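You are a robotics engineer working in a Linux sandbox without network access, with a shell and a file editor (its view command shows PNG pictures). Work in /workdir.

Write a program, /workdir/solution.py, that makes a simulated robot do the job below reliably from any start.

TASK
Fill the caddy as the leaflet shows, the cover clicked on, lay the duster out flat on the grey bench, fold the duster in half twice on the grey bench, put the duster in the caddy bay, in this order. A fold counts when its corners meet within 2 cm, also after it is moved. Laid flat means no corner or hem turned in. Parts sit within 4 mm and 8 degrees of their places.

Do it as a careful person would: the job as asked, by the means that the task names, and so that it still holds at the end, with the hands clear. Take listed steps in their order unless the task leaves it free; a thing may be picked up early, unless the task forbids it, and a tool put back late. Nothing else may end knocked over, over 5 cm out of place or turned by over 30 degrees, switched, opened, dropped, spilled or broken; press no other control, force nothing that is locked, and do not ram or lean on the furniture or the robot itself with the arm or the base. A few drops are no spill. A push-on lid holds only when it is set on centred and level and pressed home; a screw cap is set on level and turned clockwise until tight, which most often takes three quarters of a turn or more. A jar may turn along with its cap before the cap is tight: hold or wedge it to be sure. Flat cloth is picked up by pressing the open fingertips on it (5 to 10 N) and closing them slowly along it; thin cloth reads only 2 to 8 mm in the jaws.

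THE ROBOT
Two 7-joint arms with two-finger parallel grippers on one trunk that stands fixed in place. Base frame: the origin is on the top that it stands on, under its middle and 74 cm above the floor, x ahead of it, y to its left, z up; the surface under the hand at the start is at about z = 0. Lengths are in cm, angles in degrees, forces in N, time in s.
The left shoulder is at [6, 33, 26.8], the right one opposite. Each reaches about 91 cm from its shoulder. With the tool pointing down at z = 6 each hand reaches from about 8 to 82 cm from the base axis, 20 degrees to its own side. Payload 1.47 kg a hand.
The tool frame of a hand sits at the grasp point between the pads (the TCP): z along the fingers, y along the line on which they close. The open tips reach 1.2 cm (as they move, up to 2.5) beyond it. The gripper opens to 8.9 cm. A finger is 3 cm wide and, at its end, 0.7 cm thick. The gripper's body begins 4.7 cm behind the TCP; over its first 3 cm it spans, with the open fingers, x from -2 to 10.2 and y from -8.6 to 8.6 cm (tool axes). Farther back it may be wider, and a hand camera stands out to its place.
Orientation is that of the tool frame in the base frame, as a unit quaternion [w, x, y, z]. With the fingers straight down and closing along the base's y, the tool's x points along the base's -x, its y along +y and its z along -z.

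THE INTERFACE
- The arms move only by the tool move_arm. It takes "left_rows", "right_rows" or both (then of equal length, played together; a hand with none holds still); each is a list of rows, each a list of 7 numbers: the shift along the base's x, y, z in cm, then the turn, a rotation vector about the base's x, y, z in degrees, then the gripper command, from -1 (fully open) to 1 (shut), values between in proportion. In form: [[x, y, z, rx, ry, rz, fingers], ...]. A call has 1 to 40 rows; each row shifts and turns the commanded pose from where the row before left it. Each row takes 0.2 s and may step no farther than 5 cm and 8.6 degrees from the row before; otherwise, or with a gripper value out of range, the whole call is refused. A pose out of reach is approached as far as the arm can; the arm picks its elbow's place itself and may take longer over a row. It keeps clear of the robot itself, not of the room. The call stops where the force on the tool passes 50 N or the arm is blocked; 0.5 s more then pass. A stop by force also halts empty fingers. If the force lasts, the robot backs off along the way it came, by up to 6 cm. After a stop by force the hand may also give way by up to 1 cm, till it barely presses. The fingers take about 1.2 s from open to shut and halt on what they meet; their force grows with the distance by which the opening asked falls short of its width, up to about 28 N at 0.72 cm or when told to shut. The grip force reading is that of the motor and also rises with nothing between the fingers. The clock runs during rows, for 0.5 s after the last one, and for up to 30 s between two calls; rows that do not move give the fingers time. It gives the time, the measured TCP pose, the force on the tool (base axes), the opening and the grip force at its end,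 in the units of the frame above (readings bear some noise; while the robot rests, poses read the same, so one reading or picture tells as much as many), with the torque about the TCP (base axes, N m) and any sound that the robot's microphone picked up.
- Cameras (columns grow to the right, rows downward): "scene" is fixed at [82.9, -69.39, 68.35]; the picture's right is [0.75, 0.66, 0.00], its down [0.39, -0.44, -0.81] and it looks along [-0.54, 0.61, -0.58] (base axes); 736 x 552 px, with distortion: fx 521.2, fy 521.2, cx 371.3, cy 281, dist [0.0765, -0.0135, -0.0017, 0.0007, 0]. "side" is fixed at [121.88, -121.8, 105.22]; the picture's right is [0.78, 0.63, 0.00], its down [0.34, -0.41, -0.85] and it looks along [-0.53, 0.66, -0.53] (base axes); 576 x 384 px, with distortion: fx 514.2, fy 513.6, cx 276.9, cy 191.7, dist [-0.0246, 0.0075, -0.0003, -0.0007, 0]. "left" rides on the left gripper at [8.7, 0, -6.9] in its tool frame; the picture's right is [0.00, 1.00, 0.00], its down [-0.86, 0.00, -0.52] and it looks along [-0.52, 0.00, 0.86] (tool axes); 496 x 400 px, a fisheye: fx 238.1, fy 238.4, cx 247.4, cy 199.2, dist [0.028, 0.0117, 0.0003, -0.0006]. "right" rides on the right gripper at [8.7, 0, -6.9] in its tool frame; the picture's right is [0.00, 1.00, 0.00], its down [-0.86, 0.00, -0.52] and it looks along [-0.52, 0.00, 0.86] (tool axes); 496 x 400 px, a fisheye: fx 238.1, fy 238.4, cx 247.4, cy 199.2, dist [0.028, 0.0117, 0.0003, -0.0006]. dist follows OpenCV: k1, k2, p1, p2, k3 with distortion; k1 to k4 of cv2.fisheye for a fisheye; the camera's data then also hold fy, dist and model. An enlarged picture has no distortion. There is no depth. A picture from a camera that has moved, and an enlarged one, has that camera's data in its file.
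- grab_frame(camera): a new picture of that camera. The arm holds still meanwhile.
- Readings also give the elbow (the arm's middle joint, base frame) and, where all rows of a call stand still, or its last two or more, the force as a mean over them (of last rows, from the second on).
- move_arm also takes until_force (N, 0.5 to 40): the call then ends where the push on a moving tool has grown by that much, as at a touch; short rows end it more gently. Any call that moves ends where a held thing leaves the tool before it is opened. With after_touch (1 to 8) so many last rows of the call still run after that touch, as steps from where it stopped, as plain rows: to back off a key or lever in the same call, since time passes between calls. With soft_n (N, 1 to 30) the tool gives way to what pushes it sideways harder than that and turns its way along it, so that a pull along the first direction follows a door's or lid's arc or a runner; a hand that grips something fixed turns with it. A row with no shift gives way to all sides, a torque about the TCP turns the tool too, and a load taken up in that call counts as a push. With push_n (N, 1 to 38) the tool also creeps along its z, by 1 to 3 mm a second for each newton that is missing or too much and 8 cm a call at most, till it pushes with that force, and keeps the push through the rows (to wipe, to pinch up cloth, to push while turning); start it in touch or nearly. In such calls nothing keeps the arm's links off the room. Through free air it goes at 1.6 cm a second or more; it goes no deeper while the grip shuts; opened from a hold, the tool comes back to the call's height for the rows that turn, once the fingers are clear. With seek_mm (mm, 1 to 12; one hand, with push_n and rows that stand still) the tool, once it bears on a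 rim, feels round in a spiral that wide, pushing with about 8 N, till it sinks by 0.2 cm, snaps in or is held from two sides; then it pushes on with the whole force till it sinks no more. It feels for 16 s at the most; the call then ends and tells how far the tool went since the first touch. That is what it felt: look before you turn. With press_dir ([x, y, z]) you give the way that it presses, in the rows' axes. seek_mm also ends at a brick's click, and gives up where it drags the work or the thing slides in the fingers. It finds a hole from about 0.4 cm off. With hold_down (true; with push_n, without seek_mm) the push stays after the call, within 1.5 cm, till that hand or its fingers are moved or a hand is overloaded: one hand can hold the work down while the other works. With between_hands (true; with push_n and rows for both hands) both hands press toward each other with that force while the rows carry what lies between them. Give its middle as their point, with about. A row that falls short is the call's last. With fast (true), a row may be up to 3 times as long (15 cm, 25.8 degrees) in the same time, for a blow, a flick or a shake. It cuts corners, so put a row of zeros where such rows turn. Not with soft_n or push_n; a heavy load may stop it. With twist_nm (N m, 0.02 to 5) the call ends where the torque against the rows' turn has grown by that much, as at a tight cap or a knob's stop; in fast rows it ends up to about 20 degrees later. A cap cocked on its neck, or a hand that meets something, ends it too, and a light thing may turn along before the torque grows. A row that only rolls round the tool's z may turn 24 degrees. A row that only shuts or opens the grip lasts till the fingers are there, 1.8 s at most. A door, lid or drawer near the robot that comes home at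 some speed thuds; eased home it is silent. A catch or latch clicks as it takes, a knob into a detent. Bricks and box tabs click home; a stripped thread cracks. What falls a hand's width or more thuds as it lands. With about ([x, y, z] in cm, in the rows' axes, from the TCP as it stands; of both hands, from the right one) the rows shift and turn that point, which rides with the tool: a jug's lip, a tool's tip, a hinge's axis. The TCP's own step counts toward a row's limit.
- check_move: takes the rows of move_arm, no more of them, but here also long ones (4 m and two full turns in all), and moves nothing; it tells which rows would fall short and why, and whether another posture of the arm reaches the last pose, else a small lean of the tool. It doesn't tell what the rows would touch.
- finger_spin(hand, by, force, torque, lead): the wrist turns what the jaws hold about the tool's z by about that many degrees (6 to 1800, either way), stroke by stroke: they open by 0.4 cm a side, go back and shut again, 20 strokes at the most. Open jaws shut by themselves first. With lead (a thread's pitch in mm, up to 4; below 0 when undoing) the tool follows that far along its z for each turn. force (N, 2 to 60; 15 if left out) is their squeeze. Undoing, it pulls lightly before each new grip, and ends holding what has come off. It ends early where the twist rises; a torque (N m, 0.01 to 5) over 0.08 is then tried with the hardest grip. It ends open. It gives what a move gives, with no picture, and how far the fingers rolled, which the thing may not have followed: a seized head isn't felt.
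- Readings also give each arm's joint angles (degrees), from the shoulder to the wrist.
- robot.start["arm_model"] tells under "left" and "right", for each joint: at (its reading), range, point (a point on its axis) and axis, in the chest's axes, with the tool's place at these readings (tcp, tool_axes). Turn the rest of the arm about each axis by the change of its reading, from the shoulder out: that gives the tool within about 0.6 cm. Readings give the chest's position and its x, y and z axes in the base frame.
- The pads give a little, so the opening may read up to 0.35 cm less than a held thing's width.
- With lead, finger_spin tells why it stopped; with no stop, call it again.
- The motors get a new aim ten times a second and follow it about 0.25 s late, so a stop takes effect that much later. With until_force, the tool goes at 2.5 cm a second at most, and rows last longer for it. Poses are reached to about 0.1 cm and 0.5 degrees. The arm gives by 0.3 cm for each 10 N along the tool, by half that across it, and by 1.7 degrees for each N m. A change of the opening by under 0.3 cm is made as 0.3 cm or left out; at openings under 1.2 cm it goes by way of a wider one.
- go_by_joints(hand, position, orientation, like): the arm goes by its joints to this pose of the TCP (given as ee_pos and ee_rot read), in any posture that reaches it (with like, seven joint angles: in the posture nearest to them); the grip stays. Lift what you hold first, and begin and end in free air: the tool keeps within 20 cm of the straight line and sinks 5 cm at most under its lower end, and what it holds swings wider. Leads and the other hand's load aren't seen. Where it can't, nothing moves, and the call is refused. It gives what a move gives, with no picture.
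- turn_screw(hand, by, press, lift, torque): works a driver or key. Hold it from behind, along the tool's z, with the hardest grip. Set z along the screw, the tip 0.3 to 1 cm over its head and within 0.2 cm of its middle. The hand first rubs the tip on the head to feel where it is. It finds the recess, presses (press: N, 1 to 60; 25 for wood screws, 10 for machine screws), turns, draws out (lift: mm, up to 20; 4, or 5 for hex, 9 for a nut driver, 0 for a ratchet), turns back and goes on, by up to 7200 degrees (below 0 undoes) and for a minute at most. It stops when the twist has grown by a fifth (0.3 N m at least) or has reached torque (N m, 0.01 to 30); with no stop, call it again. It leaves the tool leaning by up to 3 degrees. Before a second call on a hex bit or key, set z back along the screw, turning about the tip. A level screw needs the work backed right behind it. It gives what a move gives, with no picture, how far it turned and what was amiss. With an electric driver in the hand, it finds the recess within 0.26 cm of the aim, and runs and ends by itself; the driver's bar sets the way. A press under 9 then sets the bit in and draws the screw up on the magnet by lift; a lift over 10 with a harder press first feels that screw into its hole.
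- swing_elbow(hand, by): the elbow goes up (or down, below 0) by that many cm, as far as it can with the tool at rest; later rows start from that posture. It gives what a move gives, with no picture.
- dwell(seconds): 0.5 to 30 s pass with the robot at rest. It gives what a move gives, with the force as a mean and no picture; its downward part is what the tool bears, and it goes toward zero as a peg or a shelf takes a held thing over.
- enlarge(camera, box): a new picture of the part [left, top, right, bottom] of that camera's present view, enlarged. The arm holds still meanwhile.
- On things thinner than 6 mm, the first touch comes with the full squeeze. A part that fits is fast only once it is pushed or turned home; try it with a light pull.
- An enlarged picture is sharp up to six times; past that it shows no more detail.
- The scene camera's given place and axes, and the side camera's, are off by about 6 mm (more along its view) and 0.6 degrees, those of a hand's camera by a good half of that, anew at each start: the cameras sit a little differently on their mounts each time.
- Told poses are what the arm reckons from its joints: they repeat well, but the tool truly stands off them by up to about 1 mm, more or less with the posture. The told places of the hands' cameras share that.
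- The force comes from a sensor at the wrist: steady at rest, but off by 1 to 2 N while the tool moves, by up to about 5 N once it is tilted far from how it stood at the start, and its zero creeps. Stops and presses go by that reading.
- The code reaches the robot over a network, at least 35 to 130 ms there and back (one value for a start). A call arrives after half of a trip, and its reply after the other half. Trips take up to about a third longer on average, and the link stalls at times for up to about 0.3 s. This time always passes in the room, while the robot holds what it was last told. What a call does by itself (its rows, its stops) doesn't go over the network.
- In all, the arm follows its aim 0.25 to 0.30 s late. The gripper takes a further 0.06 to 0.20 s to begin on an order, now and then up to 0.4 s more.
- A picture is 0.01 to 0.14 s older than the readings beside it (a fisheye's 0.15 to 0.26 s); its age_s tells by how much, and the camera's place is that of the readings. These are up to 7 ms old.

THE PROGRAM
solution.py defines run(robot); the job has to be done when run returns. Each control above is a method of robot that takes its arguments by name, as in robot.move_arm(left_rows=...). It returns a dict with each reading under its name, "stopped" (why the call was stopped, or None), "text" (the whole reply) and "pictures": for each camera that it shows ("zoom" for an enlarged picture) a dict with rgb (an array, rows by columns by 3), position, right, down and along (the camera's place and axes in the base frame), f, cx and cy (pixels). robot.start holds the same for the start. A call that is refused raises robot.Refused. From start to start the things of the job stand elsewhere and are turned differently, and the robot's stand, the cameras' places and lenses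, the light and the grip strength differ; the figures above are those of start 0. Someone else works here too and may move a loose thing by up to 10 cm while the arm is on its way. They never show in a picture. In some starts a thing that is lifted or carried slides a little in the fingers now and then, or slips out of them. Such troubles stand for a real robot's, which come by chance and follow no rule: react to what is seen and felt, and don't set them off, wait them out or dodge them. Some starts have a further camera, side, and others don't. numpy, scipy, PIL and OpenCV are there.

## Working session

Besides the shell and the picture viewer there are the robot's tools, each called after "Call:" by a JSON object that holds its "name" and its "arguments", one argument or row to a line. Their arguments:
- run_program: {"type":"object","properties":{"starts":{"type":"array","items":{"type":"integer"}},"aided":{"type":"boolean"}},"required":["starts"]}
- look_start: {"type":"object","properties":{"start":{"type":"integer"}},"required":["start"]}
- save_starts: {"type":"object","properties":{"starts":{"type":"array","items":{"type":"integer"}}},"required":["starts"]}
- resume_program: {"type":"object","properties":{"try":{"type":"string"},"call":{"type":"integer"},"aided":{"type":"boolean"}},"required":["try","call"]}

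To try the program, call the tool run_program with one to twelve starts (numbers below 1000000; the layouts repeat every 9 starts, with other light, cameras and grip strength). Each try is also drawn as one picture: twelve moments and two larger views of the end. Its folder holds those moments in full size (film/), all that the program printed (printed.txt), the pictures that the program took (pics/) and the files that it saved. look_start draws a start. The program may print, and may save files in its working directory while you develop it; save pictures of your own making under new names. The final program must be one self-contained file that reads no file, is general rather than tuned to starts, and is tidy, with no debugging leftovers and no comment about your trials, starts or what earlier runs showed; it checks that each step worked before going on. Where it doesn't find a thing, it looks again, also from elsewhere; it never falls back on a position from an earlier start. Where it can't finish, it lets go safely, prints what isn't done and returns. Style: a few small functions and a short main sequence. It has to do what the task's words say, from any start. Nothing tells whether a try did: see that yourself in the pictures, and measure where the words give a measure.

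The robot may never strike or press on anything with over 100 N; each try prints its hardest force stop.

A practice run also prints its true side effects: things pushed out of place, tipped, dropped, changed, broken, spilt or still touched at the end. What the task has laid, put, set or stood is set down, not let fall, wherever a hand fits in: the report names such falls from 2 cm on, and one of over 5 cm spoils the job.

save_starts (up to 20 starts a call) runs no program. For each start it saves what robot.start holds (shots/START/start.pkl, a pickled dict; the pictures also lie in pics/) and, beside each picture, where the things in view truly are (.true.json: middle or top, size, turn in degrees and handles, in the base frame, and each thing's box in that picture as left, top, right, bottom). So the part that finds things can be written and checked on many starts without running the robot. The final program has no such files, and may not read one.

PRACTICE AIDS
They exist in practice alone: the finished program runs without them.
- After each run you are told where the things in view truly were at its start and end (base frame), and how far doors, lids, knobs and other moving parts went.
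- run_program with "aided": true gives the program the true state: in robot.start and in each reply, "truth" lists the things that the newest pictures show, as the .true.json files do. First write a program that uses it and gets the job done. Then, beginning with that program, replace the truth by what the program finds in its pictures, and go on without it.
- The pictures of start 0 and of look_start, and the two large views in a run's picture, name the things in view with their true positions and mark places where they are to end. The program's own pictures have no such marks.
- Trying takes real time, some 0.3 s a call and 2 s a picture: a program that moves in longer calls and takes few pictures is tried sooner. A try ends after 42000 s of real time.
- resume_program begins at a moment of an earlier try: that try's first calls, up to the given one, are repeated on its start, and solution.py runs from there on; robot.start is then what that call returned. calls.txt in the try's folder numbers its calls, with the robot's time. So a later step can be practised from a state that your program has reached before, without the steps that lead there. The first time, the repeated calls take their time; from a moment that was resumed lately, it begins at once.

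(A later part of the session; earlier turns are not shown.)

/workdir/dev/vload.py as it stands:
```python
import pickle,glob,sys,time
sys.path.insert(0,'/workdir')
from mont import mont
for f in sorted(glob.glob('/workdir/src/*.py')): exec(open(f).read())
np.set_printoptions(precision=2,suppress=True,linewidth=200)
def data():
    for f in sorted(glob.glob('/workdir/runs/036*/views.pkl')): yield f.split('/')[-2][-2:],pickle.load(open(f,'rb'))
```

```bash
cd /workdir && cat src/g_duster.py src/h_fold.py src/z_main.py
```

```text
# ---------------------------------------------------------------- seeing the duster

SIDE = 29.6
PITCH = .25


def evenly(points):
    """Points PITCH cm apart round a closed line."""
    points = np.vstack([points, points[:1]])
    marks = np.r_[0, np.cumsum(np.linalg.norm(np.diff(points, axis=0), axis=1))]
    return np.stack([np.interp(np.arange(0, marks[-1], PITCH), marks, values) for values in points.T], 1)


def trace(views, around, radius):
    """The outline, on the bench, of the largest yellow patch that the views agree on."""
    across = np.arange(-radius, radius, radius / 250)
    grid = np.stack(np.meshgrid(around[0] + across, around[1] + across, [.3]), -1)[:, :, 0]
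    cuts = []
    for view in views:
        ray = view.local(grid)
        above_fingers = ray[..., 1] < .16 * ray[..., 2]
        cuts.append(np.where(above_fingers, view.read('yellow', view.project(grid)), np.nan))
    mask = (np.fmin.reduce(cuts) > .5) & (np.isfinite(cuts).sum(0) > 1)
    lines = cv2.findContours(mask.astype(np.uint8), cv2.RETR_EXTERNAL, cv2.CHAIN_APPROX_NONE)[0]
    line = max(lines, key=cv2.contourArea, default=[])
    if len(line) * radius / 250 < SIDE:
        return None
    return evenly(gaussian_filter(grid[line[::-1, 0, 1], line[::-1, 0, 0]] * (1, 1, 0), (1, 0), mode='wrap'))


def middle(outline):
    return (outline.min(0) + outline.max(0)) / 2


def see_duster(eyes):
    """The duster's outline, counter-clockwise. It is looked for where it was last, then all over the bench."""
    for place in [eyes.duster, eyes.duster, (30, 0, 0), (35, 30, 0), (30, -30, 0)]:
        for _ in range(3):
            outline = trace(eyes.look(np.array(place), 52, 3, distance=48), place, 30)
            if outline is None:
                break
            seen_whole = np.linalg.norm(outline - place, axis=1).max() < 25
            place = eyes.duster = middle(outline)
            if seen_whole:
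                return outline
    raise Setback('the duster is not to be found')


def box_of(outline, along):
    """The corners of the quadrangle that an outline follows, and how far it strays from it.

    They run counter-clockwise; the side from the first to the second is the one that faces along the direction.
    """
    corners = np.c_[cv2.boxPoints(cv2.minAreaRect(outline[:, :2].astype(np.float32))), np.zeros(4)]
    corners = np.roll(corners, -np.argmax(unit(corners + np.roll(corners, -1, 0) - 2 * corners.mean(0)) @ along), 0)
    for band in (2, 1):
        sides = []
        for start, end in zip(corners, np.roll(corners, -1, 0)):
            way = unit(end - start)
            share, off = (outline - start) @ way / np.linalg.norm(end - start), (outline - start) @ np.cross(way, UP)
            near = outline[(np.abs(share - .5) < .45) & (np.abs(off) < band), :2]
            if len(near) < 10:
                return corners, np.inf
            dx, dy, x, y = cv2.fitLine(near, cv2.DIST_HUBER, .2, .01, .01)[:, 0]
            sides.append(np.cross((x, y, 1), (x + dx, y + dy, 1)))
        corners = np.cross(np.roll(sides, 1, 0), sides)
        corners = corners / corners[:, 2:] * (1, 1, 0)
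    apart = np.linalg.norm(evenly(corners)[:, None] - outline, axis=2)
    return corners, max(apart.min(0).max(), apart.min(1).max())


def tips_of(outline):
    """The outline's pointed places: how like a corner each is, where it is, and the ways that its edges run."""
    def edges_at(length):
        return [unit(np.roll(outline, k * int(length / PITCH), 0) - outline) for k in (-1, 1)]

    def angles(length):
        ahead, behind = edges_at(length)
        return np.degrees(np.arctan2(np.cross(ahead, behind)[:, 2], (ahead * behind).sum(1))) % 360

    sharp, wide, ways = angles(1), angles(3), edges_at(4.5)
    blend = (sharp + wide) / 2
    for k in np.nonzero((blend == minimum_filter1d(blend, int(5 / PITCH), mode='wrap')) & (blend < 145))[0]:
        yield -(abs(sharp[k] - 95) + abs(wide[k] - 90)) / 40, outline[k], [way[k] for way in ways]


def lanes(eyes):
    """Free squares between the things on the bench: their cost, their middle and the direction away from the robot."""
    rims = {}
    for name, piece in (('caddy', SHAPES['caddy'][0]), ('board', SHAPES['board'][1])):
        p, axes = eyes.poses[name]
        rims[name] = evenly(p + piece.points[[0, 2, 6, 4]] @ axes.T)[::4] * (1, 1, 0)
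    feet = [(*arm.shoulder[:2], 7) for arm in eyes.rig.arms.values()] + [post[:3] for post in MAST]
    rims['robot'] = np.array([(x, y, 0) + r * heading(a) for x, y, r in feet for a in range(0, 360, 30)])
    bench = ConvexHull(np.vstack(list(rims.values()))[:, :2]).equations
    middles = np.array(list(product(range(15, 60), range(-30, 31), [0.])))
    for yaw in bearing(eyes.poses['caddy'][1][:, 0]) + np.arange(0, 360, 7.5):
        if heading(yaw)[0] < .45:
            continue
        axes = turn(UP, yaw)
        room = {name: np.abs((rim - middles[:, None]) @ axes).max(2).min(1) - SIDE / 2 for name, rim in rims.items()}
        over = (middles[:, :2] @ bench[:, :2].T + bench[:, 2] + np.abs(bench[:, :2] @ axes[:2]).sum(1) * SIDE / 2).max(1)
        cost = np.maximum(over - 3, 0) + sum(weight * np.maximum(wish - room[name], 0) for name, wish, weight in (
            ('board', 1, 3), ('caddy', 1.5, 3), ('caddy', 6, .1), ('robot', 16, .3)))
        yield cost.min(), middles[cost.argmin()], heading(yaw)


# ---------------------------------------------------------------- handling the duster

PINCH = 3.4
BITE = .4
DROP = 3
LAYER = .45
ROLL = 35
SHORT = (2.6, 4.4)
HOLDS = list(product((1, -1), (0, -12, 12, -24, 24)))


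def across(outward, side, tilt):
    """Tool axes that close along a direction, with the camera on one side or the other."""
    return down(bearing(outward) + 90 * side, tilt)


def pinch_ways(outer, outward, side, tilt, width):
    """Four waypoints: down onto the cloth with one finger at a place and the other further in, and up again shut."""
    axes = across(outward, side, tilt)
    return [by_tips(outer - inside * outward + z * UP, axes, opening) for inside, z, opening in
            ((9, 18, width), (width / 2, 5, width), (width / 2, .5, width), (width - .3, 3.5, 0))]


def flip_ways(end, ahead, axes):
    """Five waypoints: down to a place with the wrist leading, and away, so that the pinched hem flips flat."""
    return [by_tips(end + far * ahead + z * UP, lean(bearing(ahead), roll) @ axes, width) for far, z, roll, width in
            ((-3.3, 7, ROLL, 0), (0, DROP, ROLL, 0), (-.9, DROP + .7, ROLL, 3.2), (2, 7.5, ROLL, 3.2), (2, 15, 15, 3.2))]


def pinch(rig, stroke, layers):
    """Presses the fingertips on the cloth and closes them along it, the inner finger staying put."""
    rig.move({h: path[1:2] for h, path in stroke.items()})
    rig.follow({h: path[2:3] for h, path in stroke.items()}, .5, until_force=3)
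    opening = next(iter(stroke.values()))[0][2]
    widths = np.r_[[opening] * 6, np.arange(opening, 1.2, -.45), [.5] * 4]
    shifts = -np.diff(np.r_[opening, widths]) / 2
    inward = {h: unit(at_height(path[0][0] - path[1][0], 0)) for h, path in stroke.items()}
    rig.play({h: [[*way * shift, 0, 0, 0, width * (width > 1)] for shift, width in zip(shifts, widths)]
              for h, way in inward.items()}, push_n=10, press_dir=[0, 0, -1])
    if any(not LAYER * (layers - .5) < rig.width(h) < 3 for h in stroke):
        rig.grip(stroke, opening)
        raise Setback('the pinch missed the cloth')


def draw(rig, stroke, first, last, pace=1.5, **how):
    """Takes the pinched cloth through some of a stroke's waypoints."""
    for ways in list(zip(*stroke.values()))[first:last]:
        for _ in range(3):
            stopped = rig.follow({h: [way] for h, way in zip(stroke, ways)}, pace, **how)
            if min(map(rig.width, stroke)) < LAYER / 2:
                raise Setback('the duster slipped out')
            if 'left the tool' not in str(stopped):
                break
        if stopped and not how:
            raise Setback(stopped)


def lay(rig, stroke, first):
    """Takes the cloth through the rest of a stroke, whose last three waypoints let go of it."""
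    draw(rig, stroke, first, -3)
    rig.move({h: path[-3:-2] for h, path in stroke.items()}, .4)
    rig.move({h: path[-2:] for h, path in stroke.items()}, 2)


def trail_ways(place, ahead, aside, axes, roll):
    """Eight waypoints that trail the hanging duster onto a square, for a hand that is some way aside of its middle."""
    end = place + 12 * ahead + aside
    return [by_tips(end - back * ahead + z * UP, lean(bearing(ahead), roll) @ axes, 0)
            for back, z in ((22, 33), (29.5, 28), (22, 23.5))] + flip_ways(end, ahead, axes)


def spread_paths(tip, place, ahead, aside, half):
    """The (cost, path) options for a hand that takes a corner, with the trailing both at its narrowest and widest."""
    corner, edges = tip[1:]
    for (along, other), (side, tilt), hold, roll in product((edges, edges[::-1]), HOLDS, HOLDS[:3] + HOLDS[5:8], (20, 45)):
        axes, outer = across(-ahead, *hold), corner + BITE * along + 1.5 * other
        path = pinch_ways(outer, -along, side, tilt, PINCH) + [by_tips(outer + 5 * along + 13 * UP, across(-along, side, tilt), 0)]
        twist = Rotation.from_matrix(axes @ path[0][1].T).magnitude()
        if twist < 2.4:
            yield (twist + 1.5 * (hold[0] != side) + (abs(tilt) + abs(hold[1])) / 40,
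                   path + [way for wide in (half, 14) for way in trail_ways(place, ahead, wide * aside, axes, roll)])


def spreads(rig, squares, tips):
    """The strokes that could lay the duster out by two of its corners, on the best of the squares that will do."""
    half, options = np.clip(np.linalg.norm(tips[0][1] - tips[1][1]) / 2 - 2, 8, 12), []
    for (cost, place, ahead), order in product(squares, (1, -1)):
        aside = np.cross(UP, ahead)
        if len(options) < 500 and order * unit(tips[0][1] - tips[1][1]) @ aside > -.7:
            paths = {hand: list(spread_paths(tip, place, ahead, sign * aside, half))
                     for hand, sign, tip in zip(HANDS, (1, -1), tips[::order])}
            options += [(cost + extra, stroke, place) for extra, stroke in rig.pairs(paths)]
    return options


def spread(rig, eyes, options):
    """Lifts the duster with both hands, pulls it taut between them and lays it out."""
    _, stroke, place = rig.take_up(options)
    pinch(rig, stroke, 1)
    eyes.duster = place
    draw(rig, stroke, 3, 6, 2.5)
    draw(rig, stroke, 13, 14, .4, until_force=2)
    narrow, wide = (np.linalg.norm(stroke['left'][k][0] - stroke['right'][k][0]) for k in (5, 13))
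    share = (np.linalg.norm(rig.pose('left')[0] - rig.pose('right')[0]) - .6 - narrow) / (wide - narrow)
    lay(rig, {h: [between(*ways, share) for ways in zip(path[5:13], path[13:])] for h, path in stroke.items()}, 1)


def fold_paths(corners, share, width, bite, short):
    """The (cost, path) options for a hand that folds a quadrangle's third side onto its first, some way along it."""
    start, end = corners[3] + share * (corners[2] - corners[3]), corners[0] + share * (corners[1] - corners[0])
    ahead = unit(end - start)
    for (side, tilt), later in product(HOLDS, (0, -12, 12)):
        axes = across(-ahead, side, tilt + later)
        path = pinch_ways(start + bite * ahead, -ahead, side, tilt, width)
        path += [by_tips(start + far * ahead + z * UP, lean(bearing(ahead), roll) @ axes, 0)
                 for far, z, roll in ((8.6, 7, ROLL / 3), (15.6, 9.5, ROLL * .8))]
        yield abs(tilt) / 25 + abs(later) / 8, path + flip_ways(end - short * ahead, ahead, axes)


def first_folds(rig, corners):
    for inset, order in product((.1, .2), (1, -1)):
        shares = (inset, 1 - inset)[::order]
        for option in rig.pairs({h: list(fold_paths(corners, share, PINCH, BITE, SHORT[0])) for h, share in zip(HANDS, shares)}):
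            yield *option, unit(corners[0] - corners[3])


def second_folds(corners):
    for hand, (cost, path) in product(HANDS, fold_paths(corners, .5, 4.5, .5, SHORT[1])):
        yield cost, {hand: path}, unit(corners[0] - corners[3])


def fold(rig, options, layers):
    """Makes one of the folds on offer and tells in which direction it went."""
    _, stroke, ahead = rig.take_up(options)
    pinch(rig, stroke, layers)
    lay(rig, stroke, 3)
    return ahead


def shelvings(eyes, corners):
    """The strokes that could take the folded duster by its first side and trail it into the bay."""
    outward = np.cross(unit(corners[1] - corners[0]), UP)
    outer, depth = corners[:2].mean(0) - 2 * outward, (corners[0] - corners[3]) @ outward
    p, axes = eyes.poses['caddy']
    for hand, (side, tilt), quarter in product(HANDS, HOLDS[:3] + HOLDS[5:8], range(0, 360, 90)):
        ahead = axes @ heading(quarter)
        path, end = pinch_ways(outer, outward, side, tilt, 6.5), p + axes @ (4, 0, .6) + (depth / 2 - 5) * ahead
        path += [by_tips(outer - 12 * outward + z * UP, path[0][1], 0) for z in (11, 26)]
        path += [by_tips(end - back * ahead + z * UP, across(ahead, side, tilt), width) for back, z, width in
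                 ((11, 26, 0), (11, 12, 0), (7, 8.5, 0), (3, 4.5, 0), (0, 1.8, 0), (0, 1.9, 5.5), (0, 7, 5.5), (3, 15, 5.5))]
        yield abs(tilt) / 12, {hand: path}


def shelve(rig, eyes, corners):
    _, stroke = rig.take_up(shelvings(eyes, corners), ignore=['caddy'])
    pinch(rig, stroke, 4)
    eyes.duster = eyes.poses['caddy'][0] + eyes.poses['caddy'][1] @ (4, 0, 0)
    lay(rig, stroke, 3)


def hem_ends(rig, outline):
    """Pairs of the outline's pointed places, those likeliest to be the two ends of a hem first."""
    tips, rated = list(tips_of(outline)), []
    for i, j in combinations(range(len(tips)), 2):
        (one, here, _), (other, there, _) = tips[i], tips[j]
        length = np.linalg.norm(there - here)
        straight = np.linalg.norm(np.linspace(here, there, 20)[:, None] - outline, axis=2).min(1).max() < 2
        passed = min(max([0] + [1 + tip[0] / 1.5 for tip in arc]) for arc in (tips[i + 1:j], tips[j + 1:] + tips[:i]))
        if 14 < length < SIDE + 2:
            rated.append((one + other - 3 * passed + 2 * (straight and length > SIDE - 3) - (here + there)[0] / 50
                          + rig.chance.random() * rig.whim / 4, (tips[i], tips[j])))
    return [pair for _, pair in sorted(rated, key=lambda entry: -entry[0])]


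def open_out(rig, eyes, outline):
    squares = sorted(lanes(eyes), key=lambda lane: lane[0])[:6]
    for tips in hem_ends(rig, outline):
        options = spreads(rig, squares, tips)
        if options:
            return spread(rig, eyes, options)
    raise Setback('no corners of the duster are in reach')


def tend_duster(rig, eyes, folds):
    """Looks at the duster and takes it one step further; folds lists the directions of those made so far."""
    outline = see_duster(eyes)
    corners, stray = box_of(outline, folds[0] if folds else heading(0))
    deep, wide = np.linalg.norm(corners[[1, 0, 0, 3]] - corners[[2, 3, 1, 2]], axis=1).reshape(2, 2)
    p, axes = eyes.poses['caddy']
    if len(folds) == 2 and np.abs((outline - p) @ axes - (4, 0, 0)).max() < 10:
        return True
    if stray > 1.5 or np.abs(deep - (SIDE, 15.2, 15.2)[len(folds)]).max() > 1.5 or np.abs(wide - (SIDE, SIDE, 15.5)[len(folds)]).max() > 1.5:
        folds.clear()
        open_out(rig, eyes, outline)
    elif not folds:
        folds.append(fold(rig, first_folds(rig, corners), 1))
    elif len(folds) == 1:
        folds.append(fold(rig, [option for k in (1, 3) for option in second_folds(np.roll(corners, k, 0))], 2))
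    else:
        shelve(rig, eyes, np.roll(corners, 2, 0))
    return False


# ---------------------------------------------------------------- the job

def persist(rig, what, tries, step):
    """Repeats a step till it tells that it has worked, letting go after each setback."""
    for attempt in range(tries):
        rig.whim = attempt
        try:
            if step(attempt > 0):
                return True
        except (Setback, rig.robot.Refused) as setback:
            print(f'Setback ({what}): {setback}')
            rig.let_go()
    print(f'Not done: {what}')
    return False


def fill_caddy(rig, eyes):
    return (persist(rig, 'finding the caddy and the board', 4, lambda again: eyes.survey())
            and all(persist(rig, f'placing the {name}', 6, lambda again: stow(rig, eyes, name, again)) for name in PARTS))


def run(robot):
    rig = Rig(robot)
    eyes, folds = Eyes(rig), []
    if fill_caddy(rig, eyes):
        persist(rig, 'folding and stowing the duster', STEPS, lambda again: tend_duster(rig, eyes, folds))
STEPS = 30
```

```bash
cd /workdir && cat dev/cspy.py dev/spy.py dev/cv.py
```

```text
# ---- dev cloth spy
_P={}
def _truth():
    for t in _RIG[0].robot.last.get('truth') or []:
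        if t['name']=='duster': return t
def _rel(t):
    c=np.array(t['own_corners']); D=np.linalg.norm(c[:,None,:2]-c[:,:2],axis=2)
    return 'open %.2f top %.1f '%(t['lies_open'],t['top_z'])+str(c.round(1).tolist()).replace(' ','')+' d '+str(np.sort(D[np.triu_indices(4,1)]).round(1))
def _saw(r,eyes):
    t=_truth(); _VIEWS[-1]['outline']=r
    note('SEE',t and _rel(t))
_wrap(globals(),'see_duster',_saw)
_wrap(globals(),'box_of',lambda r,*a:note('BOX',str(r[0][:,:2].round(1).tolist()).replace(' ',''),'stray %.1f'%r[1]))
for _n in ('spread','fold','shelve'): _wrap(globals(),_n,lambda r,*a,n=_n:note('DID',n))
def _who(p):
    t=_truth()
    if not t: return '?'
    d=np.linalg.norm(np.array(t['own_corners'])*(1,1,0)-p,axis=1); return 'c%d:%.1f'%(d.argmin(),d.min())
_wrap(globals(),'hem_ends',lambda G,rig,outline:note('TIPS',*['%.1f %s'%(s,_who(p)) for s,p,_ in tips_of(outline)]))
_wrap(globals(),'spreads',lambda o,rig,sq,tips:note('TRY',*[_who(t[1]) for t in tips],len(o)))
_EV=[]
def _ev(kind,**k): _EV.append(dict(kind=kind,n=_N[0],par={a:globals()[a] for a in _P.get('names',())},**k)); pickle.dump(_EV,open('events.pkl','wb'))
_pinch=pinch
def pinch(rig,stroke,layers):
    t=_truth()
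    try: _pinch(rig,stroke,layers)
    finally: _ev('pinch',layers=layers,stroke=stroke,truth=t,w={h:rig.width(h) for h in stroke},pose={h:rig.pose(h) for h in stroke})
_wrap(globals(),'lay',lambda r,rig,stroke,first:_ev('lay',stroke=stroke))
_wrap(globals(),'see_duster',lambda r,eyes:_ev('see',outline=r,truth=_truth()))
def resume_from(path):
    def fill(rig,eyes):
        D=pickle.load(open(path,'rb'))
        for v in D: eyes.fix[v['hand']][:]=v['fix']
        for n,p in D[-1]['poses'].items(): eyes.note(n,p)
        return True
    globals()['fill_caddy']=fill

# ---- dev spy
import builtins, pickle, time
np.set_printoptions(precision=2,suppress=True,linewidth=200)
_LOG=open('log.txt','w'); _RIG=[]; _VIEWS=[]
def note(*a): builtins.print('[%.0f #%d]'%(_RIG[0].now['t'],_N[0]) if _RIG else '',*a,file=_LOG,flush=True)
def print(*a): note('PRINT',*a); builtins.print(*a)
_N=[0]
def _wrap(owner,name,show):
    f=owner[name] if isinstance(owner,dict) else getattr(owner,name)
    def g(*a,**k):
        r=f(*a,**k); show(r,*a,**k); return r
    if isinstance(owner,dict): owner[name]=g
    else: setattr(owner,name,g)
class _Robot:
    def __init__(s,r): s._r=r; s.start=r.start; s.Refused=r.Refused
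    def __getattr__(s,n):
        def f(**k):
            _N[0]+=1
            try: x=getattr(s._r,n)(**k)
            except s.Refused as e: note('REFUSED',n,{a:np.round(b,1).tolist() if a!='hand' else b for a,b in k.items() if 'rows' not in a},str(e)[:100]); raise
            s.last=x
            ex=[l[:160] for l in x['text'].split('\n') if not l.startswith(('t:','left_','right_','chest','hardest','head pan','stops so','stopped','left joints','right joints'))] if n in('move_arm','go_by_joints') else []
            if n in('move_arm','go_by_joints') and (x['stopped'] or ex or len([a for a in k if 'rows' not in a]) and n=='move_arm'):
                note(' ',n,{a:b for a,b in k.items() if 'rows' not in a and n=='move_arm'},*[f"{h[0]} {np.array(x[h+'_ee_pos'])} F{np.array(x[h+'_force']).round(1)} w{x[h+'_grip_width']}" for h in HANDS if h+'_rows' in k or k.get('hand')==h],(x['stopped'] or '')[:60],*ex)
            return x
        return f
_wrap(Rig,'__init__',lambda r,s,*a:_RIG.append(s))
_IN=[0]
_find=find
def find(views,name,*a):
    _IN[0]=1; r=_find(views,name,*a); _IN[0]=0
    note('find',name,r[0] and r[0][0],r[0] and 'yaw %.0f up %.2f'%(bearing(r[0][1][:,0]),r[0][1][2,2]),'%.2f'%r[1]); return r
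_wrap(globals(),'fit',lambda r,views,pieces,pose,*a:_IN[0] or note('fit',len(views),[n for n in SHAPES if SHAPES[n] is pieces],r[0][0]-pose[0],'%.2f'%r[1]))
_wrap(Eyes,'shoot',lambda v,s,h,*a:_VIEWS.append(dict(n=_N[0],hand=h,pic=v.picture,fix=v.fix.copy(),truth=s.rig.robot.last.get('truth'),poses=dict(s.poses))))
_wrap(Rig,'choose',lambda r,s,*a,**k:len(next(iter(r[1].values())))>1 and note('chose %.2f'%r[0],list(r[1]),'room',s.margins([r[1]],*a[1:],**k)))
_run=run
def run(robot):
    t0=time.time()
    try: _run(_Robot(robot))
    finally:
        note('END real %.0f'%(time.time()-t0)); pickle.dump(_VIEWS,open('views.pkl','wb'))
# python3 dev/cv.py RUNDIR [first last] : the first view of each look at the duster, with outline and true corners
exec(open('/workdir/dev/vload.py').read())
ims=[]
for d in sys.argv[1].split(','):
  D=pickle.load(open(glob.glob('/workdir/runs/'+d)[0]+'/views.pkl','rb')); I=[i for i,v in enumerate(D) if 'outline' in v]
  for i in (I if len(sys.argv)<3 else eval('I[%s]'%sys.argv[2])):
    v=D[i-2]; V=View(v['pic'],v['hand'],v['fix']); o=D[i]['outline']; c=middle(o)
    a=np.arange(-20,20,.1); G=np.stack(np.meshgrid(c[0]-a,c[1]-a,[.4],indexing='ij'),-1)[:,:,0]; P=V.project(G).astype(np.float32)
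    im=np.clip(cv2.remap(V.rgb,P[...,0],P[...,1],cv2.INTER_CUBIC)[...,::-1]*(125/np.median(V.rgb)),0,255).astype(np.uint8).copy()
    px=lambda q:(int((c[1]-q[1]+20)*10),int((c[0]-q[0]+20)*10))
    for q in o[::3]: cv2.circle(im,px(q),0,(255,0,0),2)
    for t in D[i]['truth'] or []:
        if t['name']=='duster':
            for k,q in enumerate(t['own_corners']): cv2.circle(im,px(q),3,(0,0,255),-1); cv2.putText(im,str(k),px(q),0,.6,(0,0,200),2)
    cv2.putText(im,d[-2:]+' #%d'%D[i]['n'],(5,15),0,.5,(0,255,0)); ims.append(im)
mont(ims,cols=min(len(ims),int(sys.argv[3]) if len(sys.argv)>3 else 4),w=int(sys.argv[4]) if len(sys.argv)>4 else 340)
```

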